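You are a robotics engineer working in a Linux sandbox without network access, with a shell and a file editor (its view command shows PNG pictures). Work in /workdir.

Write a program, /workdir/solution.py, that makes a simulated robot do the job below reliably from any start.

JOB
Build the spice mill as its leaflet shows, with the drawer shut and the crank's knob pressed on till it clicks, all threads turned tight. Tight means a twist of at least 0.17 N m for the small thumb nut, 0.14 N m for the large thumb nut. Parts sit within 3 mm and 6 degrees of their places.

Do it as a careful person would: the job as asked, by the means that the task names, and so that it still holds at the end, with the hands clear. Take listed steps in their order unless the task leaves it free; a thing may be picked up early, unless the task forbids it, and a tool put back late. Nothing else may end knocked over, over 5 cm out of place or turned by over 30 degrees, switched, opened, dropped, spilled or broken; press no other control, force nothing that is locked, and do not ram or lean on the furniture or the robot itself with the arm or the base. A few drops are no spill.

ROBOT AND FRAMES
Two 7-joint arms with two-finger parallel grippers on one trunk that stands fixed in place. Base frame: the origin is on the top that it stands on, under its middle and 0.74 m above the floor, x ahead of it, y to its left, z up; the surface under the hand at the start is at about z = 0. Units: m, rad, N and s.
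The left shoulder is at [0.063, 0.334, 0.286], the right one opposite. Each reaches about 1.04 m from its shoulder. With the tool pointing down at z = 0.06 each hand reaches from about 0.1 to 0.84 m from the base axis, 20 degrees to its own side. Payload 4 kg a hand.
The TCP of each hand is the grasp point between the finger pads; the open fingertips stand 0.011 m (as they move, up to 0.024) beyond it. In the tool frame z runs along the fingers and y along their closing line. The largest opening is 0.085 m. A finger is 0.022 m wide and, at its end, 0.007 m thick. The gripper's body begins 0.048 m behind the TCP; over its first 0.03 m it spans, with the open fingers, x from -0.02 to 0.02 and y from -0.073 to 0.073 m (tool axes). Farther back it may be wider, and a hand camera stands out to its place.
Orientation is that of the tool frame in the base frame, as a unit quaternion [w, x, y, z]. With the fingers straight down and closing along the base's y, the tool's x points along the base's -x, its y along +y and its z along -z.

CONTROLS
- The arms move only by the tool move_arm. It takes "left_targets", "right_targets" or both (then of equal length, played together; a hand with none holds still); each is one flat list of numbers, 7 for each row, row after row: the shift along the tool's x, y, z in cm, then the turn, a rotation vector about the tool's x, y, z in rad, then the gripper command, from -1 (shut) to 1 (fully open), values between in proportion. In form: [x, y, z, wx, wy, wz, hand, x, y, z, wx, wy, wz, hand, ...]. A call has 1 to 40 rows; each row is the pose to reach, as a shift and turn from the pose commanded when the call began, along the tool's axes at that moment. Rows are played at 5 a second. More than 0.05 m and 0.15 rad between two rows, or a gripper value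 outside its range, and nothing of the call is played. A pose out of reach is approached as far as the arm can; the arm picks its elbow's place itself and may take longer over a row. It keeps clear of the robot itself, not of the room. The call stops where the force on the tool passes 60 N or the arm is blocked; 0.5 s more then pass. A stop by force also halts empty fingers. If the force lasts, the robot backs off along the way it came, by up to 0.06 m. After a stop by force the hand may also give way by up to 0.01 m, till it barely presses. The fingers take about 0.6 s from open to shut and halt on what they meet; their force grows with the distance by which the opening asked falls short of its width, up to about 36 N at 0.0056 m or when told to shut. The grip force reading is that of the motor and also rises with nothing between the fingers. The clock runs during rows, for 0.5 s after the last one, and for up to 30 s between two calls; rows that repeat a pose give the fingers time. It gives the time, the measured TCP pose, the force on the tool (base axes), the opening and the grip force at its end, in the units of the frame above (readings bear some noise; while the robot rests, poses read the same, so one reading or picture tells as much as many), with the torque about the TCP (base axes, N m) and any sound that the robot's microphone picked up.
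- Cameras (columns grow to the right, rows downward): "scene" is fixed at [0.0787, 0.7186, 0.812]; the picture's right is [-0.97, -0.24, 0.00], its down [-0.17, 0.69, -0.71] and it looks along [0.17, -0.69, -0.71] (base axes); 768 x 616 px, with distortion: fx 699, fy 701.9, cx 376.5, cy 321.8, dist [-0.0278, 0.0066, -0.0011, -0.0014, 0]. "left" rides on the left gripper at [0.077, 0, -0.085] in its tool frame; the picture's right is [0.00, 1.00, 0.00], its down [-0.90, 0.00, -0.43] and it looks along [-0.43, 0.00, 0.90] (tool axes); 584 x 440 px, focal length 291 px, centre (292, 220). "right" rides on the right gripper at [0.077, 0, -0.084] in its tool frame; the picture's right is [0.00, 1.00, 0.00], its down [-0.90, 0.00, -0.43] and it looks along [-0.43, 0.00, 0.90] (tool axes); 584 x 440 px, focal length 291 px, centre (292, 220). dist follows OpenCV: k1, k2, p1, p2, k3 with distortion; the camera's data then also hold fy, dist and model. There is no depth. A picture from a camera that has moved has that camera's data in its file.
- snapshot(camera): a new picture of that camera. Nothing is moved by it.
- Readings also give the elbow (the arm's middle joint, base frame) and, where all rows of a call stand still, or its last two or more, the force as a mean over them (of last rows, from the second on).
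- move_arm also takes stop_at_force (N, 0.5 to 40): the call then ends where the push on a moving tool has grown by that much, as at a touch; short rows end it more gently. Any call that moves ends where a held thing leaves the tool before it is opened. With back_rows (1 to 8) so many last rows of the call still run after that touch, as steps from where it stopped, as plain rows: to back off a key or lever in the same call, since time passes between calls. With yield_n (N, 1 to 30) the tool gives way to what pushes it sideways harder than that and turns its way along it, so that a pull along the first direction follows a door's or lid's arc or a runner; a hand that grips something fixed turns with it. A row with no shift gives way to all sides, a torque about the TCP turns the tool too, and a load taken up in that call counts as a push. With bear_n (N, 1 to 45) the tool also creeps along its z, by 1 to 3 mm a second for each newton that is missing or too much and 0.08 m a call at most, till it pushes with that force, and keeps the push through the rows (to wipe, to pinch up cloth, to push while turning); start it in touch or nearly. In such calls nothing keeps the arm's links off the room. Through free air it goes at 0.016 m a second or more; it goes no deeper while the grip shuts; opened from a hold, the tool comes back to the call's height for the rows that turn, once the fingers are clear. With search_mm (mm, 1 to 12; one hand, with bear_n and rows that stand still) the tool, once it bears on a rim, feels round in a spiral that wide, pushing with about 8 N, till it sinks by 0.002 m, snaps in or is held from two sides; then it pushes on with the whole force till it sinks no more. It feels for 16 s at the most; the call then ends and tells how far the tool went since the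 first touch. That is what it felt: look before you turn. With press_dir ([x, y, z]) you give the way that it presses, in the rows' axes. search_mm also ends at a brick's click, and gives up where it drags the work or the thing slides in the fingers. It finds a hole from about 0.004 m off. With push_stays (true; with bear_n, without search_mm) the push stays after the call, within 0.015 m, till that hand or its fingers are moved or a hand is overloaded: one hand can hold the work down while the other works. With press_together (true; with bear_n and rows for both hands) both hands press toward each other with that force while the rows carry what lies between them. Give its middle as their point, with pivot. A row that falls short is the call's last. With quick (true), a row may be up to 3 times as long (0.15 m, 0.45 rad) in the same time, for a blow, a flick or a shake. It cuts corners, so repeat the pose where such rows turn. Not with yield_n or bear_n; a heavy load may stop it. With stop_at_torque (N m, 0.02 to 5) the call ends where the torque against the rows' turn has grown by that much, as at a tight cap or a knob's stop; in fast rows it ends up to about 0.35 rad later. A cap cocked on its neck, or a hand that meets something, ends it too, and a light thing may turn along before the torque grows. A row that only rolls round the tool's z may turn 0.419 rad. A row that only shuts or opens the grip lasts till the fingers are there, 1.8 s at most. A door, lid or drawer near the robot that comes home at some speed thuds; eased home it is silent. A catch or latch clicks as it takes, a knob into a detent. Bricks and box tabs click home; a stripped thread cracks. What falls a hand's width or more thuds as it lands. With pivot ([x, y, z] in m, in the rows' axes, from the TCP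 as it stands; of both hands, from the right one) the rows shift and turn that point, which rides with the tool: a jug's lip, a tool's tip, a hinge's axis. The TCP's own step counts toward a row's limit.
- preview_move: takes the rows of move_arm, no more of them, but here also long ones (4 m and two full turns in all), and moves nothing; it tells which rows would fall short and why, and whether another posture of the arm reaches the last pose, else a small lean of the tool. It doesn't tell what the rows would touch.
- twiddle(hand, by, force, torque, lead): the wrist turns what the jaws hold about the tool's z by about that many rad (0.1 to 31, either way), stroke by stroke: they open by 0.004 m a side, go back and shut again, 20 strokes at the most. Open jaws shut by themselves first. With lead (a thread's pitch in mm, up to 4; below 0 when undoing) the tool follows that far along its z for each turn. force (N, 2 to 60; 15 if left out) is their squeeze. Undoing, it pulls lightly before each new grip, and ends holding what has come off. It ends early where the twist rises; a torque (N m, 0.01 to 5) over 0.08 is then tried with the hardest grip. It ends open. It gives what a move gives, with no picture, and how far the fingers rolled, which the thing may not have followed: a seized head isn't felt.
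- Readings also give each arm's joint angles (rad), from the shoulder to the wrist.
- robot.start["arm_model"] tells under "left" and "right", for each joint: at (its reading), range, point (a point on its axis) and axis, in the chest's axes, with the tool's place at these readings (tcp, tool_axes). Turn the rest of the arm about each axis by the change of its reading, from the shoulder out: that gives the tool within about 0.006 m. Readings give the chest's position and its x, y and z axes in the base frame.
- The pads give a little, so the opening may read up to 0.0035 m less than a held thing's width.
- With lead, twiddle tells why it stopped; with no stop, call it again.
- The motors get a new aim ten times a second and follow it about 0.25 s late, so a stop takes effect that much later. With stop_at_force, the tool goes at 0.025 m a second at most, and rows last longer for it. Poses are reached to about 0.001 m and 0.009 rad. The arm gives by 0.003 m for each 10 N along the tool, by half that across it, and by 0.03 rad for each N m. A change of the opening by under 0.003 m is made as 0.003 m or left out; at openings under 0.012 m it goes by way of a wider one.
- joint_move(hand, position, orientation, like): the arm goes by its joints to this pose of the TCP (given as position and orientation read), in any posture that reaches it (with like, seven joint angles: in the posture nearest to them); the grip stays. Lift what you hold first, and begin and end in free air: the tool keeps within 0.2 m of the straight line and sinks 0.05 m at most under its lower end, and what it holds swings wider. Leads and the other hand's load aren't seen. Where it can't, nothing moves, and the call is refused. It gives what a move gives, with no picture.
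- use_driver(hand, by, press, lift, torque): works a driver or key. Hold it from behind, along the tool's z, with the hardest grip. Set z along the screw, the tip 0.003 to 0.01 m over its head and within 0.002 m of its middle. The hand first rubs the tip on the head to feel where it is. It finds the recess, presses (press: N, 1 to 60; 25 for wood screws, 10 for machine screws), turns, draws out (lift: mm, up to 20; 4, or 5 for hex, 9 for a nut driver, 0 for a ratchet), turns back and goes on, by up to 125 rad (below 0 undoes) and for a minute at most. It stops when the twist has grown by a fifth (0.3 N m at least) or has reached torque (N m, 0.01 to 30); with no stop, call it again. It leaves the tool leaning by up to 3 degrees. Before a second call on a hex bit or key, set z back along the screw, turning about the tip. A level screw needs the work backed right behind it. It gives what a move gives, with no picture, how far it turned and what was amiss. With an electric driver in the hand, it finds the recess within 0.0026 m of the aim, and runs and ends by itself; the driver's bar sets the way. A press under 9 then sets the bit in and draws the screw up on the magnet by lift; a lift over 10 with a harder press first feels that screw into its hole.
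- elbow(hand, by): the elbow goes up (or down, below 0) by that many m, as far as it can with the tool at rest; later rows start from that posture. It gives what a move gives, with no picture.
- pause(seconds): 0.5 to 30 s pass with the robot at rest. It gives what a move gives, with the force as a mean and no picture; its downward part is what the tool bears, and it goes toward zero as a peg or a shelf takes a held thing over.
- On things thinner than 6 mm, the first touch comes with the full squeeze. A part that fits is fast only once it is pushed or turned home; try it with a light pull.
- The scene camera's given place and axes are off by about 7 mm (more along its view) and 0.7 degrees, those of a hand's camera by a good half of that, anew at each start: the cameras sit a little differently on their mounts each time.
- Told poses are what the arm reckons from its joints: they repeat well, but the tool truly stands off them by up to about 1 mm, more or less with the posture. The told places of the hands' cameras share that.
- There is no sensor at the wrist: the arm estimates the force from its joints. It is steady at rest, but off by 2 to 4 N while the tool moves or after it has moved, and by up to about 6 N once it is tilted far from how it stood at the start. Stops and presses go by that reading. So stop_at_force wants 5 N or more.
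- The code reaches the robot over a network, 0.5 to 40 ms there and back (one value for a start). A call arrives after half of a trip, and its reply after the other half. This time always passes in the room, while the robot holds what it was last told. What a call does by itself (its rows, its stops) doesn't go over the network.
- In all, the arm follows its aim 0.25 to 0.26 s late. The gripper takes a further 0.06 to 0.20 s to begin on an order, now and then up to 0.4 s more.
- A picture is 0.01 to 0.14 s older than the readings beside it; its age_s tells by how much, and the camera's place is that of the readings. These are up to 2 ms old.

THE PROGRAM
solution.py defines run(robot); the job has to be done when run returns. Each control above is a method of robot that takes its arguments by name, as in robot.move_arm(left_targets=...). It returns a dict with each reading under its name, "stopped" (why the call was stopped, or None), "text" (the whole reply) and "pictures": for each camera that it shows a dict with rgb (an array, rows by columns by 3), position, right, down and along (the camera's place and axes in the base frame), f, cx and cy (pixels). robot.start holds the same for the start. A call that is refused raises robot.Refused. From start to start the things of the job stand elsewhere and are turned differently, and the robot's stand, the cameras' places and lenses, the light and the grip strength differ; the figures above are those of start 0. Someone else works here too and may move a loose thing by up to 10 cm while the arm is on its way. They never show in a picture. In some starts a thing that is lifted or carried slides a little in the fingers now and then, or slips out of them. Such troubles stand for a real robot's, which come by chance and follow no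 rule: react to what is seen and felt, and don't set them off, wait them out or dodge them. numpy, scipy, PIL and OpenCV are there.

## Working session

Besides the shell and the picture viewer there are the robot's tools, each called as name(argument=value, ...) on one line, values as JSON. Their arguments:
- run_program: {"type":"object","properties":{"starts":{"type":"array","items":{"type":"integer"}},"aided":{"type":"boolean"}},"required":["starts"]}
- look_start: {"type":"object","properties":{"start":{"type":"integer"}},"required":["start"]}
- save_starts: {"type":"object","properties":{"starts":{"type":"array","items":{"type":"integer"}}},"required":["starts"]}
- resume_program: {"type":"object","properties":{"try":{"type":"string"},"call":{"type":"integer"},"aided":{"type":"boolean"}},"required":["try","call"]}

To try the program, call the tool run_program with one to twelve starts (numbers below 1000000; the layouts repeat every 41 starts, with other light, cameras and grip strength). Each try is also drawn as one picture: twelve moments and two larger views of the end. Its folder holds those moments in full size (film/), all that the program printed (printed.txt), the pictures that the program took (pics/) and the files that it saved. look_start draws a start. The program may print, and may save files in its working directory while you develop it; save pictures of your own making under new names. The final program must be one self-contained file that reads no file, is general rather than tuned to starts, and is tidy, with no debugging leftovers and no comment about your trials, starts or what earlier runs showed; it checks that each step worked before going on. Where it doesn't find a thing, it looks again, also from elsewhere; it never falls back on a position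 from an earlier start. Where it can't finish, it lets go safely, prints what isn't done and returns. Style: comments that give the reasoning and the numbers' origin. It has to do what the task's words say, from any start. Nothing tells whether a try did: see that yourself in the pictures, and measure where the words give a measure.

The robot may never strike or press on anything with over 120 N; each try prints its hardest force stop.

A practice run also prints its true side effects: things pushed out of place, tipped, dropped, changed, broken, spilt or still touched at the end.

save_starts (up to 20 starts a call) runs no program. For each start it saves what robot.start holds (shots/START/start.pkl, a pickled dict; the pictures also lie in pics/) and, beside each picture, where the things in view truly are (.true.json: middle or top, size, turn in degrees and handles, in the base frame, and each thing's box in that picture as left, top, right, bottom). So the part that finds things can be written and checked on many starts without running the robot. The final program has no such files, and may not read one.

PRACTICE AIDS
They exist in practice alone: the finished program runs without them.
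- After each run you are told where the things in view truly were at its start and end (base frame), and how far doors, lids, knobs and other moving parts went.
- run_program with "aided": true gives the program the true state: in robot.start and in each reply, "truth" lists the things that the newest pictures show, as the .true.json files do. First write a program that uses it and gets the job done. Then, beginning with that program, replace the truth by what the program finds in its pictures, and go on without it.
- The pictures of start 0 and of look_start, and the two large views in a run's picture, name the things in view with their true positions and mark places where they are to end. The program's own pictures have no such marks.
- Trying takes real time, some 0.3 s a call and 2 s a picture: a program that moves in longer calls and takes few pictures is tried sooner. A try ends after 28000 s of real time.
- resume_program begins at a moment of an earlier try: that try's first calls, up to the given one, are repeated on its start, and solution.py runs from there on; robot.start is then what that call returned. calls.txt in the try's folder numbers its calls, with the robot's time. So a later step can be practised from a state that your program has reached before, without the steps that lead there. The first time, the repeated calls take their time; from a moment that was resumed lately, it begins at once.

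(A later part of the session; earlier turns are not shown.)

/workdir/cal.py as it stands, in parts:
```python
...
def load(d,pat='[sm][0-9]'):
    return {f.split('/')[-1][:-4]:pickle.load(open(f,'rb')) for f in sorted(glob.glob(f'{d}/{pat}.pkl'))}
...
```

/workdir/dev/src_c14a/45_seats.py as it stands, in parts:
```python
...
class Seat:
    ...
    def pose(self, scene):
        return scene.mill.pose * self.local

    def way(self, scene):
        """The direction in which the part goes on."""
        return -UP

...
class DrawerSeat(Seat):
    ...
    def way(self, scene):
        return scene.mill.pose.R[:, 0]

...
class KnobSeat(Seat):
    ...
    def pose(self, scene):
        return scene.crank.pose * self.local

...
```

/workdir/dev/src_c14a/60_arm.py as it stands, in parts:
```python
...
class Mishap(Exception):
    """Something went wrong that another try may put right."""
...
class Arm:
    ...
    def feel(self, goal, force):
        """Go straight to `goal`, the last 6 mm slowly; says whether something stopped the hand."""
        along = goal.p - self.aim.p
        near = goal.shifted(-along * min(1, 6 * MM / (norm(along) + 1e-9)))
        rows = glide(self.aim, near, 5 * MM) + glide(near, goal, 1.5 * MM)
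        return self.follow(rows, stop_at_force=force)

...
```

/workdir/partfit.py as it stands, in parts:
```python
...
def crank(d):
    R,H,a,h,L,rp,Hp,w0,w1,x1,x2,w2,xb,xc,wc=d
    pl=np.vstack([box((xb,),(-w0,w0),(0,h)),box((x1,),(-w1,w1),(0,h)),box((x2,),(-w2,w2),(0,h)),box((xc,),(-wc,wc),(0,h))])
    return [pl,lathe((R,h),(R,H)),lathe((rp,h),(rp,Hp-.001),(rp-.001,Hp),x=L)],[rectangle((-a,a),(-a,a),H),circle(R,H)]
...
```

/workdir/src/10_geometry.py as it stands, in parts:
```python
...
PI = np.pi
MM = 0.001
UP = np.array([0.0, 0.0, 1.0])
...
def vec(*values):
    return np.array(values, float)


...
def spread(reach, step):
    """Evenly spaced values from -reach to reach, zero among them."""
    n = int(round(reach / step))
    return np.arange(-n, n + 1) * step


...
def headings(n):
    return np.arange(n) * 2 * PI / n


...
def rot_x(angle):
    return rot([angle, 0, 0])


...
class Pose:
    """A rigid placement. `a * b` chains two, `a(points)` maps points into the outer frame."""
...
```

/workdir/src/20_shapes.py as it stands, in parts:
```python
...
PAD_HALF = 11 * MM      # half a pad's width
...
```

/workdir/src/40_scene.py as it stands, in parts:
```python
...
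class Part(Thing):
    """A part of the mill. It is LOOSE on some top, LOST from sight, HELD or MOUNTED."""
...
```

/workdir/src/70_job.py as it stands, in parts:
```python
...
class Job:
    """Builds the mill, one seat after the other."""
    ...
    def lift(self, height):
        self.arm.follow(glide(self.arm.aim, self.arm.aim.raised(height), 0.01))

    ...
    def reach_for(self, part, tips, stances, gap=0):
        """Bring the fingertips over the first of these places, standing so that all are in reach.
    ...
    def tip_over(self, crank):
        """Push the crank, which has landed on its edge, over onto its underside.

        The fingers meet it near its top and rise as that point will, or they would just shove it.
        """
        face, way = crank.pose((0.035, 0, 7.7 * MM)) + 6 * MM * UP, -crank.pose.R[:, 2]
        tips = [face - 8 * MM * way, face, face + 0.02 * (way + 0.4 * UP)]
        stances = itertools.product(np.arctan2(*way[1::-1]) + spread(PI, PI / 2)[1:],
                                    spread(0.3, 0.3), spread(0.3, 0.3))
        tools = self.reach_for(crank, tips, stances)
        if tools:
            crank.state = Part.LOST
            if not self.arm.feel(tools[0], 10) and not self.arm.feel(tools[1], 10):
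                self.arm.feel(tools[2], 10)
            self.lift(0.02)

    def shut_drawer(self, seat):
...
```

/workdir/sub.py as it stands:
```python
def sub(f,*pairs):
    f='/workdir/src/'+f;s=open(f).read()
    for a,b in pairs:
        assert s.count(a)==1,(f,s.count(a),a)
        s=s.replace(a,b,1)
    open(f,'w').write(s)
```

```bash
cd /workdir && export OMP_NUM_THREADS=1 OPENBLAS_NUM_THREADS=1 && python t77.py 036; head -90 runs/036_start77/log.txt | cut -c1-190
```

```text
1 of 1
==== 13 place crank call 343 t 1114
HUNT crank [505.8, -772.0, 198.8] yaw 3.092 up [0.004, -0.002, 1.0]
  344 t1115.8 move_arm  [449.1, -731.4, 289.8] yaw 3.088 lean -0.000 n1 err [0.1, 0.0, -0.3] 0.002 F[0.0, -1.5, 0.8] g85.3 q[-0.8, 0.6, -0.0, 1.0, 0.0, 1.5, 0.7]  
  345 t1117.3 joint_move {'hand': 'right', 'like': [-0.78, 0.77, 0.0, 0.73, -0.0, 1.64, 0.73]} [490.4, -758.3, 299.4] yaw 3.088 lean -0.000 F[-2.3, 0.4, 0.9] g85.3 q[-0.8, 0.8, 0.0, 0.7, -0.
  346 PIC
  347 t1118.1 move_arm  [490.2, -758.1, 300.1] yaw 3.088 lean -0.000 n1 err [-0.2, 0.2, 0.7] 0.002 F[-1.7, -0.1, 0.7] g85.3 q[-0.8, 0.8, 0.0, 0.7, -0.0, 1.6, 0.7]  
  348 t1123.2 joint_move {'hand': 'right', 'like': [-0.82, 0.71, 0.0, 0.85, -0.0, 1.58, -0.81]} [461.8, -757.9, 300.0] yaw 1.514 lean -0.006 F[0.6, -1.0, 0.5] g85.3 q[-0.8, 0.7, 0.0, 0.8, -0
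  349 PIC
search crank floor 0.000 q 0.69 [556.7, -747.0, 14.1] yaw -0.564 up [0.845, -0.534, 0.0] (18.2s)
search crank floor 0.066 q 0.09 [446.0, -422.7, 83.3] yaw 1.649 up [0.01, -0.121, -0.993] 
search crank floor 0.111 q 0.00 None 
search crank floor 0.152 q 0.39 [403.0, -418.7, 169.3] yaw 3.101 up [0.122, -0.005, -0.993] 
  350 t1148.7 joint_move {'hand': 'right', 'like': [-0.8, 0.63, 0.0, 1.03, -0.0, 1.49, 0.24]} [450.2, -731.7, 290.0] yaw 2.578 lean -0.002 F[0.1, -0.4, 0.6] g85.3 q[-0.8, 0.6, -0.0, 1.0, 0.0
  351 t1151.3 move_arm  [551.5, -784.7, 86.8] yaw 2.578 lean 0.004 n10 err [0.1, 0.2, -0.2] 0.004 F[0.0, -0.9, 0.6] g0.0 q[-0.8, 1.1, -0.0, 0.8, 0.0, 1.3, 0.2]  
  352 t1154.2 move_arm {'stop_at_force': 10} [552.7, -785.7, 48.6] yaw 2.578 lean 0.008 n12 err [1.3, -0.8, 6.6] 0.008 F[-1.9, -1.8, 9.1] g0.0 q[-0.8, 1.1, -0.0, 0.8, 0.0, 1.2, 0.2]  
  353 t1155.7 move_arm {'stop_at_force': 10} [547.8, -783.0, 49.6] yaw 2.578 lean 0.016 n5 err [3.2, -2.4, 7.6] 0.016 F[2.1, -3.2, 8.6] g0.0 q[-0.8, 1.1, -0.0, 0.9, 0.0, 1.2, 0.2]  
  354 t1157.9 move_arm {'stop_at_force': 10} [528.4, -770.6, 50.4] yaw 2.578 lean 0.005 n8 err [0.7, -0.7, 0.4] 0.006 F[0.4, -0.5, -0.2] g0.0 q[-0.8, 1.0, -0.0, 1.0, 0.0, 1.1, 0.2]  
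  355 t1158.8 move_arm  [527.7, -770.3, 70.7] yaw 2.578 lean 0.006 n2 err [0.0, -0.4, 0.7] 0.006 F[-0.5, -1.0, -0.3] g0.0 q[-0.8, 1.0, -0.0, 1.0, 0.0, 1.1, 0.2]  
  356 t1161.3 move_arm  [450.9, -732.1, 289.7] yaw 2.576 lean 0.001 n10 err [0.9, -0.2, -0.3] 0.005 F[-0.2, -1.2, 1.7] g0.0 q[-0.8, 0.6, -0.0, 1.0, 0.0, 1.5, 0.2]  
HUNT crank [556.7, -747.0, 14.1] yaw -0.564 up [0.845, -0.534, 0.0]
  357 t1162.7 move_arm  [451.1, -732.5, 289.9] yaw 2.576 lean -0.007 n1 err [1.1, -0.6, -0.1] 0.009 F[-1.6, -1.3, 0.7] g85.3 q[-0.8, 0.6, -0.0, 1.0, 0.0, 1.5, 0.2]  
  358 t1164.1 joint_move {'hand': 'right', 'like': [-0.78, 0.77, 0.0, 0.73, -0.0, 1.64, 0.22]} [490.3, -757.6, 299.6] yaw 2.576 lean 0.002 F[-1.4, 0.4, 0.8] g85.3 q[-0.8, 0.8, 0.0, 0.7, 0.0,
  359 PIC
  360 t1164.9 move_arm  [490.0, -757.7, 299.7] yaw 2.576 lean 0.002 n1 err [-0.3, -0.1, 0.1] 0.000 F[-1.6, 0.2, 1.0] g85.3 q[-0.8, 0.8, -0.0, 0.7, 0.0, 1.6, 0.2]  
  361 t1170.1 joint_move {'hand': 'right', 'like': [-0.78, 0.77, 0.0, 0.73, -0.0, 1.64, -1.35]} [490.0, -758.4, 299.8] yaw 1.009 lean 0.001 F[-2.0, 0.1, 1.8] g85.3 q[-0.8, 0.8, 0.0, 0.7, -0.
  362 PIC
search crank floor 0.000 q 0.74 [548.9, -741.7, 0.0] yaw -2.119 up [0.0, 0.0, 1.0] (22.3s)
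search crank floor 0.066 q 0.00 None 
search crank floor 0.111 q 0.00 None 
search crank floor 0.152 q 0.00 None 
MOVE crank seat cost 0.46 hold 27.0 from [548.9, -741.7, 25.4] yaw 1.022 lean 0.000 to [395.3, -506.9, 191.4] yaw 1.568 lean 0.000
  363 t1194.5 joint_move {'hand': 'right', 'like': [-0.8, 0.63, 0.0, 1.03, -0.0, 1.49, -1.32]} [450.0, -731.7, 289.9] yaw 1.018 lean 0.001 F[1.2, -1.3, 1.9] g85.3 q[-0.8, 0.6, 0.0, 1.0, -0.0
  364 t1197.2 move_arm  [548.4, -741.1, 85.2] yaw 1.027 lean -0.000 n10 err [-0.5, 0.6, -0.2] 0.004 F[-2.8, -1.1, 0.5] g38.7 q[-0.7, 1.0, 0.0, 1.0, -0.0, 1.2, -1.4]  
  365 PIC
refit crank q 0.82 moved [-0.4, -0.3, 0.0] 0.001 
  366 t1198.2 move_arm  [548.7, -742.6, 85.6] yaw 1.027 lean -0.000 n2 err [0.2, -0.5, 0.2] 0.004 F[-2.8, -0.6, 0.8] g38.7 q[-0.7, 1.0, 0.0, 1.0, -0.0, 1.2, -1.4]  
  367 t1201.8 move_arm {'stop_at_force': 10} [548.6, -742.2, 25.3] yaw 1.027 lean -0.000 n15 err [0.1, -0.1, -0.1] 0.004 F[-1.9, -0.1, 3.1] g38.7 q[-0.7, 1.1, 0.0, 1.0, -0.0, 1.0, -1.4]  
  368 t1202.7 move_arm  [548.7, -742.2, 25.5] yaw 1.027 lean -0.000 n1 err [0.2, -0.1, 0.1] 0.004 F[-1.4, -0.2, 3.1] g28.0 q[-0.7, 1.1, 0.0, 1.0, -0.0, 1.1, -1.4]  
  369 t1203.6 move_arm  [548.5, -742.1, 45.6] yaw 1.027 lean -0.001 n2 err [0.0, -0.0, 0.2] 0.004 F[-0.1, -0.9, -0.4] g28.0 q[-0.7, 1.0, 0.0, 1.0, -0.0, 1.1, -1.4]  
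  370 t1207.3 move_arm  [396.3, -505.9, 289.8] yaw 1.564 lean -0.001 n16 err [1.0, 1.0, -0.2] 0.004 F[-0.5, -1.0, 1.4] g28.0 q[-0.6, 0.2, -0.2, 1.7, 0.0, 1.2, -1.1]  
  371 t1208.5 move_arm  [395.0, -506.8, 239.9] yaw 1.574 lean -0.003 n3 err [-0.3, 0.1, -0.3] 0.004 F[-1.6, -1.2, 1.4] g28.0 q[-0.6, 0.2, -0.2, 1.8, 0.0, 1.1, -1.1]  
  372 PIC
take_aim shift [0, 0, 0] slid [0.1, -0.4, -0.4] turn [0.001, 0.001, -0.002] 
  373 t1213.6 move_arm {'stop_at_force': 7} [395.4, -507.2, 192.5] yaw 1.574 lean 0.003 n22 err [0.2, -0.7, 1.2] 0.005 F[-0.8, -1.0, 5.9] g28.0 q[-0.6, 0.3, -0.2, 1.9, 0.1, 0.9, -1.2]  
  374 t1214.5 move_arm  [395.4, -507.4, 192.5] yaw 1.565 lean -0.000 n2 err [-0.0, -0.2, 0.0] 0.005 F[-1.2, -1.1, 6.0] g28.0 q[-0.6, 0.3, -0.2, 1.9, 0.1, 0.9, -1.2]  
let_go [0.3, -0.9, 166.7] yaw -1.575 up [-0.002, -0.001, 1.0]
  375 t1215.6 move_arm  [395.0, -506.7, 191.0] yaw 1.565 lean -0.000 n1 err [-0.4, 0.5, -1.5] 0.005 F[-1.1, -0.6, 2.7] g39.3 q[-0.6, 0.3, -0.2, 1.9, 0.1, 0.9, -1.2]  
  376 t1216.6 move_arm  [395.0, -506.9, 212.0] yaw 1.565 lean 0.001 n2 err [-0.4, 0.3, -0.5] 0.005 F[-0.5, -0.3, 0.7] g39.3 q[-0.6, 0.3, -0.2, 1.9, 0.1, 1.0, -1.2]  
  377 t1217.5 move_arm  [395.9, -507.4, 242.4] yaw 1.572 lean 0.007 n2 err [0.5, -0.2, -0.1] 0.009 F[0.2, -1.0, -1.6] g39.3 q[-0.6, 0.2, -0.2, 1.8, 0.1, 1.1, -1.1]  
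  378 PIC
along_seat crank q 0.69 off [-0.1, 0.0, -0.1] yaw 0.008 
==== 14 place collar call 378 t 1218
  379 t1219.2 move_arm  [395.4, -507.5, 289.2] yaw 1.574 lean 0.001 n5 err [-0.5, -0.1, -0.8] 0.005 F[0.4, -1.2, 0.5] g39.3 q[-0.6, 0.2, -0.2, 1.7, 0.0, 1.2, -1.1]  
MOVE collar seat cost 0.31 hold 26.0 from [404.2, -789.7, 25.5] yaw -2.094 lean 0.000 to [395.3, -506.9, 208.5] yaw -2.130 lean 0.000
  380 t1229.2 joint_move {'hand': 'right', 'like': [-0.9, 0.62, 0.0, 1.04, -0.0, 1.48, 1.95]} [404.1, -768.2, 289.9] yaw -2.094 lean 0.004 F[-0.8, 1.2, 1.4] g39.3 q[-0.9, 0.6, -0.0, 1.0, 0.0
  381 t1231.5 move_arm  [404.2, -790.7, 85.9] yaw -2.094 lean -0.004 n9 err [-0.0, -1.0, 0.4] 0.004 F[-1.2, -0.2, 0.7] g39.3 q[-0.9, 0.8, -0.0, 1.3, 0.0, 1.0, 2.0]  
  382 PIC
refit collar q 0.74 moved [-0.3, -0.3, 0.0] 0.007 
  383 t1232.5 move_arm  [404.7, -789.8, 85.8] yaw -2.094 lean -0.004 n2 err [0.8, 0.2, 0.3] 0.004 F[-1.8, -0.9, 0.3] g39.3 q[-0.9, 0.8, -0.0, 1.3, 0.0, 1.0, 2.0]  
  384 t1236.1 move_arm {'stop_at_force': 10} [404.4, -789.4, 25.1] yaw -2.094 lean -0.004 n15 err [0.5, 0.6, -0.4] 0.004 F[-1.0, -1.0, 4.0] g39.3 q[-0.9, 0.9, -0.0, 1.4, 0.0, 0.9, 2.0]  
  385 t1237.0 move_arm  [404.5, -789.5, 25.2] yaw -2.094 lean -0.004 n1 err [0.6, 0.5, -0.3] 0.004 F[-1.0, -1.0, 4.0] g25.3 q[-0.9, 0.9, -0.0, 1.4, 0.0, 0.9, 2.0]  
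  386 t1237.9 move_arm  [404.2, -789.4, 45.1] yaw -2.094 lean -0.004 n2 err [0.3, 0.6, -0.4] 0.004 F[-3.0, 0.8, 0.8] g25.3 q[-0.9, 0.9, -0.0, 1.4, 0.0, 0.9, 2.0]  
  387 t1241.7 move_arm  [394.6, -508.1, 290.9] yaw -2.131 lean 0.005 n16 err [-0.7, -1.2, 0.9] 0.006 F[-0.7, -1.1, 0.9] g25.3 q[-0.6, 0.2, -0.1, 1.7, 0.0, 1.3, 1.5]  
  388 t1242.8 move_arm  [396.3, -506.6, 240.5] yaw -2.131 lean -0.003 n3 err [0.7, -0.3, 0.6] 0.003 F[-2.3, -1.0, 2.1] g25.3 q[-0.6, 0.2, -0.1, 1.8, 0.0, 1.1, 1.5]  
  389 PIC
take_aim shift [0, 0, 0] slid [-0.3, -0.7, -2.3] turn [0.004, -0.0, 0.001] 
  390 t1248.1 move_arm {'stop_at_force': 7} [395.9, -506.2, 211.7] yaw -2.131 lean -0.002 n23 err [0.3, -0.2, 1.4] 0.003 F[-2.3, -0.4, 3.0] g25.3 q[-0.6, 0.3, -0.1, 1.9, 0.0, 1.0, 1.5]  
let_go [0.2, -0.1, 183.9] yaw -0.001 up [0.001, -0.003, 1.0]
  391 t1249.0 move_arm  [396.0, -506.4, 210.4] yaw -2.131 lean -0.002 n1 err [0.4, -0.4, 0.1] 0.003 F[-1.7, 0.1, 1.2] g38.5 q[-0.6, 0.3, -0.1, 1.9, 0.0, 1.0, 1.5]  
  392 t1249.9 move_arm  [396.5, -506.7, 231.2] yaw -2.131 lean -0.002 n2 err [0.9, -0.7, 0.9] 0.003 F[-0.3, -0.3, -1.3] g38.5 q[-0.6, 0.3, -0.1, 1.8, 0.0, 1.1, 1.5]  
  393 t1250.9 move_arm  [395.2, -505.3, 260.5] yaw -2.129 lean -0.011 n2 err [-0.4, 0.7, 0.2] 0.009 F[-0.2, -0.4, 0.1] g38.5 q[-0.6, 0.2, -0.1, 1.8, 0.0, 1.2, 1.5]  
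  394 PIC
along_seat collar q 0.71 off [-0.3, -0.4, -0.7] yaw -0.000 
==== 15 place large thumb nut call 394 t 1251
  395 t1252.3 move_arm  [394.9, -505.9, 289.6] yaw -2.131 lean 0.003 n4 err [-0.3, -0.6, -0.4] 0.006 F[-1.5, -0.3, 2.1] g38.5 q[-0.6, 0.2, -0.1, 1.7, 0.0, 1.3, 1.5]  
MOVE large thumb nut seat cost 0.03 hold 33.4 from [80.7, -756.8, 26.8] yaw -0.785 lean 0.000 to [395.3, -506.9, 218.3] yaw -1.067 lean 0.000
  396 t1265.7 joint_move {'hand': 'right', 'like': [-1.09, 0.43, 0.0, 1.37, -0.0, 1.35, -2.83]} [280.4, -756.5, 289.9] yaw -0.782 lean 0.001 F[1.7, 0.9, 1.5] g38.5 q[-1.1, 0.4, -0.0, 1.4, -0
  397 t1268.9 move_arm  [80.0, -757.0, 86.8] yaw -0.790 lean 0.001 n13 err [-0.7, -0.2, -0.0] 0.005 F[-2.2, 0.5, -0.3] g45.2 q[-1.5, 0.6, 0.1, 1.9, -0.0, 0.7, -2.4]  
  398 PIC
refit large thumb nut q 0.79 moved [-0.8, -1.2, 0.0] 0.168 
  399 t1269.9 move_arm  [80.0, -757.9, 87.1] yaw -0.781 lean -0.003 n2 err [0.1, 0.0, 0.3] 0.009 F[-1.6, 0.3, 1.3] g45.2 q[-1.5, 0.6, 0.1, 1.9, -0.0, 0.7, -2.4]  
  400 t1273.4 move_arm {'stop_at_force': 10} [79.6, -757.6, 26.7] yaw -0.781 lean -0.002 n15 err [-0.3, 0.3, -0.1] 0.007 F[0.4, -0.8, 1.4] g45.2 q[-1.5, 0.7, 0.1, 1.9, -0.1, 0.5, -2.3]  
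  401 t1274.4 move_arm  [79.6, -757.7, 26.8] yaw -0.781 lean -0.002 n1 err [-0.3, 0.2, -0.0] 0.007 F[0.2, -0.9, 1.5] g32.5 q[-1.5, 0.7, 0.1, 1.9, -0.1, 0.5, -2.3]  
  402 t1275.3 move_arm  [80.0, -757.3, 47.0] yaw -0.781 lean -0.001 n2 err [0.1, 0.6, 0.2] 0.009 F[-0.1, 0.7, -0.9] g32.5 q[-1.5, 0.7, 0.0, 1.9, -0.0, 0.6, -2.4]  
  403 t1281.8 move_arm  [326.2, -657.1, 291.0] yaw 1.640 lean -0.001 n30 err [-0.4, -1.3, 1.0] 0.002 F[-1.6, -1.4, 0.1] g32.5 q[-1.3, 0.3, -0.6, 1.6, 0.2, 1.3, -0.8]  
  404 t1286.2 move_arm  [373.1, -556.8, 291.6] yaw -2.217 lean 0.002 n19 err [-0.1, -2.1, 1.6] 0.002 F[-0.4, -1.6, 0.3] g32.5 q[-1.5, 0.4, -1.2, 1.6, 0.4, 1.3, 1.1]  
  405 t1288.9 move_arm  [394.9, -508.8, 292.1] yaw -1.071 lean 0.004 n11 err [-0.4, -1.9, 2.1] 0.005 F[-1.9, -0.8, 0.7] g32.5 q[-1.4, 0.6, -1.5, 1.7, 0.6, 1.5, 1.9]  
  406 t1290.0 move_arm  [395.0, -506.4, 240.6] yaw -1.063 lean -0.004 n3 err [-0.3, 0.1, -0.9] 0.003 F[0.0, -0.7, 1.6] g32.5 q[-1.4, 0.7, -1.4, 1.8, 0.7, 1.3, 1.8]  
  407 PIC
take_aim shift [0, 0, 0] slid [-0.1, -0.3, 0.1] turn [0.005, -0.005, -0.004] 
```

```bash
cd /workdir && cat > e.py <<'E'
from sub import sub
sub('70_job.py',
("""        face, way = crank.pose((0.035, 0, 7.7 * MM)) + 6 * MM * UP, -crank.pose.R[:, 2]
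        tips = [face - 8 * MM * way, face, face + 0.02 * (way + 0.4 * UP)]
        stances = itertools.product(np.arctan2(*way[1::-1]) + spread(PI, PI / 2)[1:],
                                    spread(0.3, 0.3), spread(0.3, 0.3))
        tools = self.reach_for(crank, tips, stances)
        if tools:
            crank.state = Part.LOST
            if not self.arm.feel(tools[0], 10) and not self.arm.feel(tools[1], 10):
                self.arm.feel(tools[2], 10)
            self.lift(0.02)
""","""        way = -crank.pose.R[:, 2]
        touch = crank.pose(vec(35, 0, 7.7) * MM) + 6 * MM * UP - way * PAD_HALF
        tips = [touch - way * 6 * MM, touch, touch + 0.02 * (way + 0.4 * UP)]
        stances = itertools.product(np.arctan2(way[1], way[0]) + headings(2), [0], spread(0.6, 0.3))
        for tool in self.reach_for(crank, tips, stances) or ():
            crank.state = Part.LOST
            if self.arm.feel(tool, 10):
                raise Mishap('the fingers met something beside the crank')
"""))
E
python e.py && python lint.py | tail -1; cat > dev/extra_wrong.py <<'E'

_tip = Job.tip_over
def _wrong(self, crank):
    Job.tip_over = _tip
    crank.pose = crank.pose * Pose((0, 0, 7.7 * MM), rot_x(PI))
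    _tip(self, crank)
Job.tip_over = _wrong
E
python build.py resume=v/r77.pkl stop=14 extra=dev/extra_wrong.py
```

```text
long [] lines 2424 triple blank 0
```

resume_program(try="035_start77", call=343, aided=true)

```text
start 77: the program ran to its end; ended at 1461 s after 152 calls; force stops 0; side effects: none; picture: runs/037_start77/film.png
truly, at the start (base frame, m): mill drawer middle [0.286, -0.58, 0.019], turned 13.0 degrees; lower burr middle [0.36, -0.729, 0.007], turned -171.0 degrees; copper bush middle [0.273, -0.691, 0.005], turned 75.0 degrees; upper burr middle [0.211, -0.748, 0.051], turned -8.0 degrees; green burr ring middle [0.477, -0.69, 0.018], turned 118.0 degrees; hopper middle [0.438, -0.199, 0.023], turned -8.0 degrees; pillar middle [0.17, -0.6, 0.018], turned -153.0 degrees; red fibre washer middle [0.493, -0.327, 0.004], turned -99.0 degrees; pillar middle [0.517, -0.487, 0.018], turned 40.0 degrees; red fibre washer middle [0.241, -0.256, 0.004], turned -110.0 degrees; hopper lid middle [0.269, -0.448, 0.011], turned -70.0 degrees; crank middle [0.499, -0.793, 0.014], turned 176.0 degrees; steel collar middle [0.404, -0.79, 0.004], turned -165.0 degrees; small thumb nut middle [0.182, -0.278, 0.007], turned 145.0 degrees; small thumb nut middle [0.141, -0.186, 0.007], turned 79.0 degrees; large thumb nut middle [0.08, -0.758, 0.007], turned -121.0 degrees
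truly, at the end (base frame, m): mill drawer middle [0.385, -0.507, 0.031], turned -90.0 degrees; upper burr middle [0.395, -0.507, 0.132], turned 0.0 degrees; green burr ring middle [0.396, -0.507, 0.084], turned 107.0 degrees; hopper middle [0.395, -0.508, 0.125], turned -90.0 degrees; pillar middle [0.395, -0.429, 0.084], turned -115.0 degrees; red fibre washer middle [0.395, -0.585, 0.114], turned -100.0 degrees; pillar middle [0.395, -0.585, 0.084], turned 44.0 degrees; red fibre washer middle [0.395, -0.429, 0.114], turned -56.0 degrees; hopper lid middle [0.394, -0.507, 0.153], turned -71.0 degrees; crank middle [0.395, -0.548, 0.179], turned -90.0 degrees; steel collar middle [0.404, -0.79, 0.004], turned -165.0 degrees; small thumb nut middle [0.395, -0.429, 0.125], turned 148.0 degrees; small thumb nut middle [0.395, -0.585, 0.125], turned 77.0 degrees; large thumb nut middle [0.08, -0.758, 0.007], turned -121.0 degrees; crank knob middle [0.459, -0.485, 0.013], turned -6.0 degrees; spice mill leaflet middle [0.667, -0.503, 0.133], turned -91.0 degrees
Stopped: dev stop
Not done: collar, large thumb nut, knob
t 1461 mishaps 1 hunts 5 aside 6
```

```bash
cd /workdir && grep -v -E "floor 0.[01][1-9]|joint_move" runs/037_start77/log.txt | cut -c1-175 | sed 's/ q\[.*\]//' | head -150; python - <<'E'
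import glob,pickle
for f in sorted(glob.glob('/workdir/runs/037_start77/p[0-9]*.pkl')):
    t=pickle.load(open(f,'rb'))['truth'] or [];t=t if isinstance(t,list) else t['things']
    print(f[-7:-4],[(x['centre'],x['yaw'],x.get('tilt')) for x in t if x['name']=='crank'],end='; ')
E
```

```text
==== 13 place crank call 343 t 1114
HUNT crank [505.8, -772.0, 198.8] yaw 3.092 up [0.004, -0.002, 1.0]
  344 t1115.8 move_arm  [449.1, -731.4, 289.8] yaw 3.088 lean -0.000 n1 err [0.1, 0.0, -0.3] 0.002 F[0.0, -1.5, 0.8] g85.3  
  346 PIC
  347 t1118.1 move_arm  [490.2, -758.1, 300.1] yaw 3.088 lean -0.000 n1 err [-0.2, 0.2, 0.7] 0.002 F[-1.8, -0.1, 0.7] g85.3  
  349 PIC
search crank floor 0.000 q 0.69 [556.8, -747.0, 14.1] yaw -0.565 up [0.845, -0.535, 0.0] (14.5s)
  351 t1146.6 move_arm  [523.8, -767.3, 86.8] yaw 2.576 lean 0.001 n11 err [0.0, 0.0, -0.2] 0.002 F[0.5, 1.7, 0.1] g0.0  
  352 t1149.5 move_arm {'stop_at_force': 10} [523.7, -766.8, 42.3] yaw 2.576 lean 0.001 n12 err [-0.1, 0.5, 0.3] 0.002 F[1.1, -0.7, 3.3] g0.0 q[-0.8, 1.0, -0.0, 1.0, 0.0, 1.1,
  353 t1151.1 move_arm {'stop_at_force': 10} [528.5, -769.9, 41.4] yaw 2.576 lean 0.001 n5 err [-0.3, 0.7, -0.6] 0.002 F[-1.1, -0.7, 1.0] g0.0 q[-0.8, 1.0, -0.0, 1.0, 0.0, 1.1
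  354 t1153.2 move_arm {'stop_at_force': 10} [545.9, -780.3, 50.0] yaw 2.576 lean 0.001 n8 err [0.2, 1.0, -0.0] 0.002 F[-3.0, -0.2, 0.7] g0.0 q[-0.8, 1.1, -0.0, 0.9, 0.0, 1.2,
  355 t1155.8 move_arm  [449.0, -733.5, 290.4] yaw 2.574 lean 0.001 n10 err [-1.0, -1.6, 0.4] 0.005 F[-0.2, -1.4, 1.4] g0.0  
HUNT crank [563.3, -751.1, 14.1] yaw 2.577 up [-0.845, 0.535, 0.0]
  356 t1157.2 move_arm  [449.1, -733.5, 290.1] yaw 2.574 lean -0.002 n1 err [-0.9, -1.6, 0.1] 0.006 F[-0.2, -1.3, 1.3] g85.3  
  358 PIC
  359 t1159.4 move_arm  [490.2, -758.3, 300.2] yaw 2.576 lean 0.001 n1 err [-0.3, -0.2, 0.4] 0.003 F[-2.0, -0.2, 1.1] g85.3  
  361 PIC
search crank floor 0.000 q 0.70 [569.9, -755.5, 14.1] yaw -0.619 up [0.815, -0.58, 0.0] (16.0s)
  363 t1188.5 move_arm  [569.8, -798.0, 87.5] yaw 2.524 lean 0.001 n10 err [0.1, 0.2, 0.5] 0.002 F[-0.1, 0.3, 0.7] g0.0  
  364 t1191.5 move_arm {'stop_at_force': 10} [569.9, -798.4, 41.7] yaw 2.524 lean 0.001 n12 err [0.2, -0.2, -0.3] 0.002 F[-0.1, -0.4, 4.3] g0.0 q[-0.7, 1.2, 0.0, 0.7, -0.0, 1.
  365 t1193.0 move_arm {'stop_at_force': 10} [564.8, -795.0, 42.4] yaw 2.524 lean 0.001 n5 err [-0.1, -0.2, 0.4] 0.002 F[2.0, -2.5, 1.6] g0.0 q[-0.7, 1.2, 0.0, 0.7, -0.0, 1.2,
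  366 t1195.1 move_arm {'stop_at_force': 10} [549.0, -782.8, 50.3] yaw 2.524 lean 0.001 n8 err [0.4, 0.4, 0.3] 0.002 F[1.5, -0.4, 0.9] g0.0 q[-0.7, 1.1, 0.0, 0.9, -0.0, 1.2, 0
  367 t1197.7 move_arm  [448.9, -732.7, 290.1] yaw 2.522 lean 0.000 n10 err [-1.1, -0.8, 0.1] 0.007 F[-1.3, -3.9, 1.5] g0.0  
HUNT crank [569.9, -755.5, 14.1] yaw -0.619 up [0.815, -0.58, 0.0]
  368 t1199.0 move_arm  [449.0, -732.7, 289.8] yaw 2.521 lean -0.002 n1 err [-1.0, -0.8, -0.2] 0.007 F[-1.3, -3.8, 1.7] g85.3  
  370 PIC
  371 t1201.3 move_arm  [490.0, -758.2, 300.0] yaw 2.522 lean -0.001 n1 err [-0.2, 0.1, -0.4] 0.000 F[-0.4, 0.9, 1.7] g85.3  
  373 PIC
search crank floor 0.000 q 0.84 [562.0, -749.8, 17.3] yaw 0.977 up [-0.068, -0.101, -0.993] (15.0s)
MOVE crank ASIDE cost 7.63 hold 27.0 from [561.5, -750.6, 25.4] yaw 0.977 lean 0.000 to [438.1, -213.2, 25.4] yaw 0.977 lean 0.000
  375 t1226.2 move_arm  [561.8, -750.6, 84.8] yaw 0.981 lean -0.002 n11 err [0.3, 0.0, -0.6] 0.004 F[-0.9, 1.1, 0.6] g38.7  
  376 PIC
refit crank q 0.76 moved [0.9, 1.6, 0.0] 0.003 
  377 t1227.2 move_arm  [561.7, -748.8, 85.6] yaw 0.981 lean -0.002 n2 err [-0.7, 0.2, 0.2] 0.002 F[-2.4, 0.0, 1.6] g38.7  
  378 t1230.7 move_arm {'stop_at_force': 10} [561.7, -749.0, 25.4] yaw 0.981 lean -0.002 n15 err [-0.7, -0.0, -0.0] 0.002 F[-1.2, -0.5, 3.1] g38.7 q[-0.7, 1.1, 0.0, 1.0, -0.0,
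  379 t1231.9 move_arm  [561.7, -748.9, 25.2] yaw 0.979 lean 0.007 n1 err [-0.7, 0.1, -0.2] 0.007 F[-1.8, -1.1, 3.1] g28.0  
  380 t1232.8 move_arm  [561.7, -748.6, 46.3] yaw 0.981 lean 0.007 n2 err [-0.7, 0.4, 0.9] 0.007 F[-0.7, 1.0, -3.1] g28.0  
  381 t1238.1 move_arm  [438.7, -214.0, 257.6] yaw 0.978 lean -0.004 n24 err [0.6, -0.8, 2.2] 0.005 F[-1.6, 1.7, 1.5] g28.0  
  382 t1240.1 move_arm  [436.7, -213.7, 54.9] yaw 0.978 lean 0.007 n7 err [-1.2, -0.3, -0.3] 0.005 F[-0.4, -1.1, 0.9] g28.0  
  383 t1242.4 move_arm {'stop_at_force': 8} [437.7, -213.5, 25.4] yaw 0.978 lean 0.007 n9 err [-0.2, -0.1, 0.2] 0.005 F[-1.2, -1.0, 1.3] g28.0 q[0.2, 0.7, -0.2, 2.0, 0.2, 0.5,
let_go [42.2, 294.6, 17.5] yaw 0.983 up [-0.071, -0.099, -0.993]
  384 t1243.3 move_arm  [436.8, -213.1, 24.2] yaw 0.972 lean 0.007 n1 err [-1.1, 0.3, -1.0] 0.006 F[-1.2, -0.4, 2.2] g39.3  
  385 t1244.3 move_arm  [437.0, -213.2, 44.9] yaw 0.972 lean 0.006 n2 err [-0.9, 0.2, -0.3] 0.004 F[0.2, -0.3, 0.5] g39.3  
  386 t1245.2 move_arm  [438.7, -213.9, 75.6] yaw 0.981 lean 0.004 n2 err [0.8, -0.5, 0.4] 0.006 F[0.1, -0.6, -0.4] g39.3  
  387 PIC
refit crank q 0.77 moved [-0.3, -0.1, 0.0] 0.002 
  388 t1247.4 move_arm  [438.4, -213.0, 289.5] yaw 0.981 lean 0.004 n8 err [-0.3, 0.9, -0.5] 0.004 F[-1.5, -1.2, 0.4] g39.3  
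MOVE crank ASIDE cost 7.73 hold 27.0 from [437.8, -213.3, 25.4] yaw 0.979 lean 0.000 to [438.0, -213.1, 25.4] yaw 0.979 lean 0.000
  390 t1251.8 move_arm  [437.7, -214.4, 85.6] yaw 0.972 lean 0.005 n9 err [-0.1, -1.1, 0.2] 0.009 F[-0.4, -0.6, 2.5] g39.3  
  391 PIC
refit crank q 0.78 moved [-0.0, -0.5, 0.0] 0.001 
  392 t1252.9 move_arm  [438.0, -213.4, 85.6] yaw 0.985 lean -0.001 n2 err [0.2, 0.3, 0.2] 0.009 F[-1.4, -0.5, 0.6] g39.3  
  393 t1256.4 move_arm {'stop_at_force': 10} [438.3, -213.7, 25.3] yaw 0.985 lean -0.002 n15 err [0.5, 0.0, -0.1] 0.008 F[0.7, -1.3, 1.9] g39.3 q[0.3, 0.7, 0.0, 2.0, -0.0, 0.4
  394 t1257.6 move_arm  [438.1, -213.8, 25.4] yaw 0.985 lean -0.002 n1 err [0.3, -0.1, -0.0] 0.008 F[1.0, -1.1, 2.3] g28.0  
  395 t1258.5 move_arm  [438.6, -213.6, 45.6] yaw 0.985 lean -0.003 n2 err [0.8, 0.1, 0.2] 0.009 F[-0.8, -0.1, -2.2] g28.0  
  396 t1261.0 move_arm  [437.5, -212.9, 255.2] yaw 0.978 lean 0.001 n10 err [-0.5, 0.2, -0.2] 0.002 F[-1.1, -0.7, 0.3] g28.0  
  397 t1262.8 move_arm  [437.8, -212.8, 55.0] yaw 0.988 lean -0.001 n6 err [-0.2, 0.2, -0.4] 0.005 F[0.0, 0.2, 0.2] g28.0  
  398 t1265.1 move_arm {'stop_at_force': 8} [437.8, -212.8, 25.4] yaw 0.988 lean 0.005 n9 err [-0.2, 0.2, 0.0] 0.009 F[-1.8, -0.2, 3.4] g28.0 q[0.3, 0.7, 0.0, 2.0, -0.0, 0.5, 
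let_go [42.0, 294.9, 17.3] yaw 0.986 up [-0.074, -0.105, -0.992]
  399 t1266.0 move_arm  [437.7, -212.7, 25.2] yaw 0.988 lean -0.004 n1 err [-0.3, 0.3, -0.2] 0.007 F[-1.0, 0.0, 2.4] g39.3  
  400 t1266.9 move_arm  [438.3, -212.1, 45.9] yaw 0.988 lean -0.005 n2 err [0.3, 0.9, 0.5] 0.006 F[1.5, -1.5, -1.4] g39.3  
  401 t1267.9 move_arm  [437.8, -213.8, 75.0] yaw 0.978 lean 0.004 n2 err [-0.2, -0.8, -0.4] 0.008 F[-0.8, 0.9, 0.6] g39.3  
  402 PIC
refit crank q 0.75 moved [-0.2, 0.2, 0.0] 0.005 
  403 t1270.1 move_arm  [437.5, -213.1, 289.8] yaw 0.978 lean 0.004 n8 err [-0.3, 0.7, -0.2] 0.004 F[-0.9, -1.9, 0.9] g39.3  
MOVE crank ASIDE cost 7.73 hold 27.0 from [437.8, -212.9, 25.4] yaw 0.983 lean 0.000 to [437.9, -213.0, 25.4] yaw 0.983 lean 0.000
  405 t1273.8 move_arm  [437.6, -211.6, 85.1] yaw 0.988 lean -0.005 n9 err [-0.2, 1.3, -0.3] 0.008 F[-0.2, 0.0, 1.4] g39.3  
  406 PIC
refit crank q 0.77 moved [-0.2, 0.2, 0.0] 0.004 
  407 t1274.8 move_arm  [438.1, -213.0, 85.4] yaw 0.987 lean 0.005 n2 err [0.5, -0.3, -0.0] 0.009 F[-0.7, 0.7, 0.8] g39.3  
  408 t1278.3 move_arm {'stop_at_force': 10} [438.1, -212.8, 26.2] yaw 0.987 lean 0.005 n15 err [0.5, -0.1, 0.8] 0.009 F[0.9, -2.1, 4.3] g39.3 q[0.3, 0.7, 0.0, 2.0, -0.0, 0.5,
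  409 t1279.3 move_arm  [438.0, -212.8, 26.2] yaw 0.987 lean 0.005 n1 err [0.4, -0.1, 0.8] 0.009 F[0.3, -2.0, 4.8] g28.0  
  410 t1280.2 move_arm  [438.0, -212.8, 46.0] yaw 0.987 lean 0.003 n2 err [0.4, -0.1, 0.6] 0.007 F[-1.2, -1.4, -1.6] g28.0  
  411 t1282.7 move_arm  [437.5, -213.1, 255.7] yaw 0.979 lean -0.003 n10 err [-0.4, -0.1, 0.3] 0.005 F[-0.1, 0.0, 0.3] g28.0  
  412 t1284.5 move_arm  [437.7, -213.6, 55.8] yaw 0.985 lean 0.004 n6 err [-0.3, -0.7, -0.4] 0.003 F[-1.1, 0.2, 0.4] g28.0  
  413 t1286.8 move_arm {'stop_at_force': 8} [438.3, -213.4, 26.6] yaw 0.985 lean 0.011 n9 err [0.3, -0.5, 0.4] 0.006 F[-0.7, 1.1, 4.4] g28.0 q[0.3, 0.7, 0.0, 2.0, -0.0, 0.5, -
let_go [42.4, 294.3, 17.7] yaw 0.988 up [-0.069, -0.107, -0.992]
  414 t1287.9 move_arm  [438.2, -213.8, 25.4] yaw 0.985 lean 0.011 n1 err [0.2, -0.9, -0.8] 0.006 F[-0.8, 0.4, 3.5] g39.3  
  415 t1288.8 move_arm  [438.3, -213.5, 45.6] yaw 0.985 lean 0.009 n2 err [0.3, -0.6, -0.6] 0.005 F[-0.8, 0.3, 0.6] g39.3  
  416 t1289.9 move_arm  [437.5, -213.1, 76.8] yaw 0.985 lean 0.002 n2 err [-0.5, -0.2, 0.6] 0.003 F[-1.0, -1.1, 1.0] g39.3  
  417 PIC
refit crank q 0.76 moved [-0.0, -0.7, 0.0] 0.001 
  418 t1292.2 move_arm  [437.3, -212.8, 289.9] yaw 0.985 lean -0.002 n8 err [-0.2, 0.3, -0.1] 0.004 F[-0.9, -0.6, 0.0] g39.3  
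MOVE crank ASIDE cost 7.73 hold 27.0 from [437.8, -213.8, 25.4] yaw 0.984 lean 0.000 to [437.8, -213.0, 25.4] yaw 0.984 lean 0.000
  420 t1295.8 move_arm  [438.2, -214.5, 85.7] yaw 0.985 lean -0.002 n9 err [0.4, -0.7, 0.3] 0.006 F[0.4, -0.8, 1.8] g39.3  
  421 PIC
refit crank q 0.76 moved [0.0, -0.5, 0.0] 0.003 
  422 t1296.8 move_arm  [438.0, -214.3, 85.3] yaw 0.985 lean 0.007 n2 err [0.1, -0.0, -0.1] 0.008 F[-0.2, -1.3, 3.0] g39.3  
  423 t1300.4 move_arm {'stop_at_force': 10} [437.2, -214.9, 25.1] yaw 0.985 lean 0.007 n15 err [-0.7, -0.6, -0.3] 0.008 F[-1.6, -0.3, 0.8] g39.3 q[0.3, 0.7, 0.0, 2.0, -0.0, 0
  424 t1301.5 move_arm  [437.2, -214.9, 25.1] yaw 0.985 lean 0.007 n1 err [-0.7, -0.6, -0.3] 0.008 F[-1.7, -0.4, 0.8] g28.0  
  425 t1302.5 move_arm  [436.9, -215.0, 45.2] yaw 0.985 lean 0.007 n2 err [-1.0, -0.7, -0.2] 0.008 F[0.3, -2.2, -0.7] g28.0  
  426 t1305.0 move_arm  [437.0, -213.2, 255.6] yaw 0.985 lean -0.003 n10 err [-0.8, -0.2, 0.2] 0.005 F[1.2, -0.1, -0.6] g28.0  
  427 t1306.9 move_arm  [438.0, -213.2, 54.8] yaw 0.976 lean 0.003 n7 err [0.7, 0.6, -0.3] 0.008 F[-1.7, -0.3, 2.0] g28.0  
  428 t1309.2 move_arm {'stop_at_force': 8} [438.0, -213.4, 25.9] yaw 0.976 lean 0.010 n9 err [0.7, 0.4, 0.8] 0.007 F[-0.7, -0.3, 5.3] g28.0 q[0.3, 0.7, 0.0, 2.0, -0.0, 0.5, -
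let_go [42.8, 295.2, 18.1] yaw 0.981 up [-0.069, -0.104, -0.992]
  429 t1310.2 move_arm  [437.9, -213.4, 24.9] yaw 0.976 lean 0.010 n1 err [0.6, 0.4, -0.2] 0.007 F[-1.0, 0.3, 3.5] g39.3  
  430 t1311.1 move_arm  [438.1, -213.3, 45.4] yaw 0.976 lean 0.006 n2 err [0.8, 0.5, 0.3] 0.007 F[-2.0, 1.0, 0.0] g39.3  
  431 t1312.0 move_arm  [437.6, -213.4, 75.2] yaw 0.985 lean 0.008 n2 err [0.3, 0.4, 0.1] 0.008 F[-1.0, 0.0, -0.8] g39.3  
  432 PIC
refit crank q 0.74 moved [0.7, 0.7, 0.0] 0.0 
  433 t1314.3 move_arm  [436.2, -213.8, 289.8] yaw 0.985 lean -0.004 n8 err [-1.4, -0.4, -0.2] 0.004 F[-0.7, -2.4, -1.9] g39.3  
MOVE crank ASIDE cost 7.72 hold 27.0 from [438.5, -212.3, 25.4] yaw 0.984 lean 0.000 to [437.8, -213.0, 25.4] yaw 0.984 lean -0.000
  435 t1318.0 move_arm  [438.0, -212.6, 85.8] yaw 0.985 lean 0.004 n9 err [-0.5, -0.3, 0.4] 0.005 F[-0.7, -1.1, 1.6] g39.3  
  436 PIC
refit crank q 0.74 moved [-2.0, -2.8, 0.0] 0.005 
  437 t1319.0 move_arm  [436.7, -215.2, 86.0] yaw 0.985 lean 0.004 n2 err [0.2, -0.1, 0.6] 0.006 F[-0.4, 1.2, 1.0] g39.3  
  438 t1322.5 move_arm {'stop_at_force': 10} [436.7, -215.5, 25.5] yaw 0.985 lean -0.001 n15 err [0.2, -0.4, 0.1] 0.005 F[0.4, -1.2, 2.7] g39.3 q[0.3, 0.7, 0.0, 2.0, -0.0, 0.4
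  439 t1323.6 move_arm  [436.7, -215.5, 25.5] yaw 0.985 lean -0.001 n1 err [0.2, -0.4, 0.1] 0.005 F[0.0, -0.9, 4.2] g28.0  
  440 t1324.6 move_arm  [436.6, -215.7, 46.3] yaw 0.985 lean -0.004 n2 err [0.1, -0.6, 0.9] 0.006 F[-0.6, -0.4, -0.8] g28.0  
  441 t1327.1 move_arm  [438.5, -211.7, 254.7] yaw 0.985 lean 0.004 n10 err [0.7, 1.3, -0.7] 0.005 F[0.0, -1.0, 2.0] g28.0  
  442 t1328.8 move_arm  [437.4, -214.0, 55.3] yaw 0.978 lean -0.005 n6 err [-0.3, -0.8, -0.2] 0.005 F[0.1, -0.6, 1.9] g28.0  
  443 t1331.2 move_arm {'stop_at_force': 8} [437.4, -213.5, 25.4] yaw 0.978 lean -0.005 n9 err [-0.3, -0.3, -0.1] 0.005 F[0.7, 0.2, 3.0] g28.0 q[0.3, 0.7, 0.0, 2.0, -0.0, 0.4,
let_go [41.9, 294.6, 17.2] yaw 0.985 up [-0.067, -0.097, -0.993]
  444 t1332.1 move_arm  [437.4, -213.5, 25.4] yaw 0.978 lean -0.005 n1 err [-0.3, -0.3, -0.1] 0.005 F[0.9, 0.2, 3.5] g39.3  
  445 t1333.0 move_arm  [438.3, -213.8, 46.0] yaw 0.978 lean -0.005 n2 err [0.6, -0.6, 0.5] 0.005 F[-0.6, -0.8, -0.4] g39.3  
  446 t1334.1 move_arm  [437.6, -212.7, 75.0] yaw 0.983 lean 0.001 n2 err [-0.1, 0.5, -0.5] 0.005 F[-1.2, 0.0, 1.1] g39.3  
  447 PIC
refit crank q 0.71 moved [0.5, 1.5, 0.0] 0.001 
  448 t1336.3 move_arm  [437.7, -212.0, 289.9] yaw 0.983 lean 0.001 n8 err [0.1, 0.7, -0.1] 0.002 F[-2.2, -0.6, -0.1] g39.3  
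MOVE crank ASIDE cost 7.72 hold 27.0 from [438.3, -211.5, 25.4] yaw -2.159 lean 0.000 to [437.9, -213.0, 25.4] yaw -2.159 lean -0.000
  450 t1349.0 move_arm  [437.7, -211.3, 85.4] yaw -2.153 lean 0.004 n9 err [-0.6, 0.2, -0.0] 0.007 F[-0.5, -0.7, 1.7] g39.3  
  451 PIC
refit crank q 0.59 moved [5.6, 6.5, 0.0] 0.034 
  452 t1350.0 move_arm  [444.4, -204.2, 85.3] yaw -2.195 lean -0.005 n2 err [0.5, 0.8, -0.1] 0.006 F[-2.8, -1.9, 1.7] g39.3  
  453 t1353.5 move_arm {'stop_at_force': 10} [444.0, -204.5, 25.5] yaw -2.195 lean -0.005 n15 err [0.1, 0.5, 0.1] 0.006 F[-0.9, 0.4, 2.3] g39.3 q[0.3, 0.7, 0.0, 2.0, -0.0, 0.5
  454 t1354.7 move_arm  [444.0, -204.4, 25.6] yaw -2.195 lean -0.005 n1 err [0.1, 0.6, 0.2] 0.006 F[-0.4, -0.2, 2.6] g28.0  
  455 t1355.6 move_arm  [444.3, -205.2, 45.7] yaw -2.195 lean -0.004 n2 err [0.4, -0.2, 0.3] 0.004 F[0.3, -0.5, -0.6] g28.0  
  456 t1356.9 move_arm  [440.9, -208.5, 164.7] yaw -2.172 lean 0.003 n10 err [3.0, 4.5, -90.7] 0.014 F[-1.9, 0.6, 0.6] g0.0  stopped in r
MISHAP Slip: stopped in row 4 (right hand): the held thing left the tool; the commanded pose is now the measured one
  457 t1358.0 move_arm  [440.9, -208.4, 164.7] yaw -2.172 lean 0.003 n1 err [0.0, 0.1, 0.0] 0.000 F[-2.4, 0.5, 0.6] g38.7  
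  458 t1360.0 move_arm  [440.6, -208.0, 289.9] yaw -2.172 lean 0.003 n7 err [-0.3, 0.4, -0.1] 0.004 F[-0.6, -0.2, 1.1] g38.7  
HUNT crank [441.2, -208.1, 156.4] yaw 0.971 up [-0.059, -0.098, -0.993]
  459 t1361.1 move_arm  [441.4, -208.6, 289.6] yaw -2.172 lean 0.003 n1 err [0.5, -0.2, -0.4] 0.004 F[-0.2, 0.1, 1.2] g84.8  
  461 PIC
  462 t1362.9 move_arm  [463.0, -176.1, 299.6] yaw -2.172 lean 0.003 n1 err [-0.4, -0.4, 0.3] 0.003 F[-1.8, -0.9, 2.7] g84.8  
  464 PIC
search crank floor 0.000 q 0.72 [435.3, -188.5, 14.1] yaw 2.711 up [-0.909, 0.418, 0.0] (14.7s)
  466 t1397.1 move_arm  [398.2, -209.7, 86.4] yaw -0.431 lean -0.003 n9 err [-0.1, 0.2, -0.6] 0.006 F[0.0, -0.5, 1.6] g0.0  
  467 t1400.0 move_arm {'stop_at_force': 10} [398.3, -210.2, 41.8] yaw -0.431 lean -0.003 n12 err [-0.0, -0.3, -0.2] 0.006 F[-1.5, 0.2, 3.9] g0.0 q[0.3, 0.6, -0.0, 2.1, 0.0, 0
  468 t1401.5 move_arm {'stop_at_force': 10} [403.5, -212.9, 41.8] yaw -0.431 lean -0.003 n5 err [-0.3, -0.4, -0.2] 0.006 F[-0.4, 1.0, 2.1] g0.0 q[0.3, 0.6, -0.0, 2.1, 0.0, 0.
  469 t1403.7 move_arm {'stop_at_force': 10} [422.0, -220.9, 49.6] yaw -0.431 lean -0.003 n8 err [0.1, -0.1, -0.4] 0.006 F[-3.5, 0.3, 1.7] g0.0 q[0.3, 0.6, -0.0, 2.1, 0.1, 0.5
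  470 t1405.8 move_arm  [422.1, -221.9, 290.2] yaw -0.431 lean 0.000 n8 err [0.1, -1.0, 0.2] 0.000 F[-0.6, 1.1, 1.8] g0.0  
HUNT crank [435.3, -188.5, 14.1] yaw 2.711 up [-0.909, 0.418, 0.0]
  471 t1407.3 move_arm  [422.1, -221.9, 290.0] yaw -0.431 lean 0.000 n1 err [0.1, -1.0, 0.0] 0.000 F[-0.7, 1.1, 1.9] g85.3  
  473 PIC
  474 t1409.6 move_arm  [333.5, -186.2, 300.0] yaw -0.431 lean 0.000 n1 err [0.4, -0.2, -0.1] 0.002 F[0.3, -1.9, 2.3] g85.3  
  476 PIC
search crank floor 0.000 q 0.72 [443.8, -192.6, 0.0] yaw -2.031 up [0.0, 0.0, 1.0] (13.9s)
MOVE crank seat cost 0.50 hold 27.0 from [443.8, -192.6, 25.4] yaw -2.031 lean 0.000 to [395.3, -506.9, 191.4] yaw -1.574 lean 0.000
  478 t1433.4 move_arm  [445.0, -192.4, 84.9] yaw -2.033 lean 0.000 n9 err [1.2, 0.2, -0.5] 0.008 F[-0.4, 0.6, 2.2] g38.7  
346 [([0.547, -0.789, 0.012], -122.0, 90)]; 349 [([0.547, -0.789, 0.012], -122.0, 90)]; 358 [([0.557, -0.797, 0.012], -125.0, 90)]; 361 [([0.557, -0.797, 0.012], -125.0, 90)]; 370 [([0.539, -0.784, 0.014], -124.0, 0)]; 373 [([0.539, -0.784, 0.014], -124.0, 0)]; 376 [([0.539, -0.784, 0.014], -124.0, 0)]; 387 [([0.415, -0.248, 0.014], -124.0, 0)]; 391 [([0.415, -0.248, 0.014], -124.0, 0)]; 402 [([0.415, -0.248, 0.014], -123.0, 0)]; 406 [([0.415, -0.248, 0.014], -123.0, 0)]; 417 [([0.415, -0.249, 0.014], -124.0, 0)]; 421 [([0.415, -0.249, 0.014], -124.0, 0)]; 432 [([0.415, -0.247, 0.014], -124.0, 0)]; 436 [([0.415, -0.247, 0.014], -124.0, 0)]; 447 [([0.416, -0.246, 0.014], -124.0, 0)]; 451 [([0.416, -0.246, 0.014], -124.0, 0)]; 461 [([0.406, -0.22, 0.012], -115.0, 90)]; 464 [([0.406, -0.22, 0.012], -115.0, 90)]; 473 [([0.426, -0.229, 0.014], -116.0, 0)]; 476 [([0.426, -0.229, 0.014], -116.0, 0)]; 479 [([0.426, -0.229, 0.014], -116.0, 0)]; 486 [([0.396, -0.547, 0.228], -90.0, 0)];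 494 [([0.395, -0.548, 0.179], -90.0, 4)]; 
```

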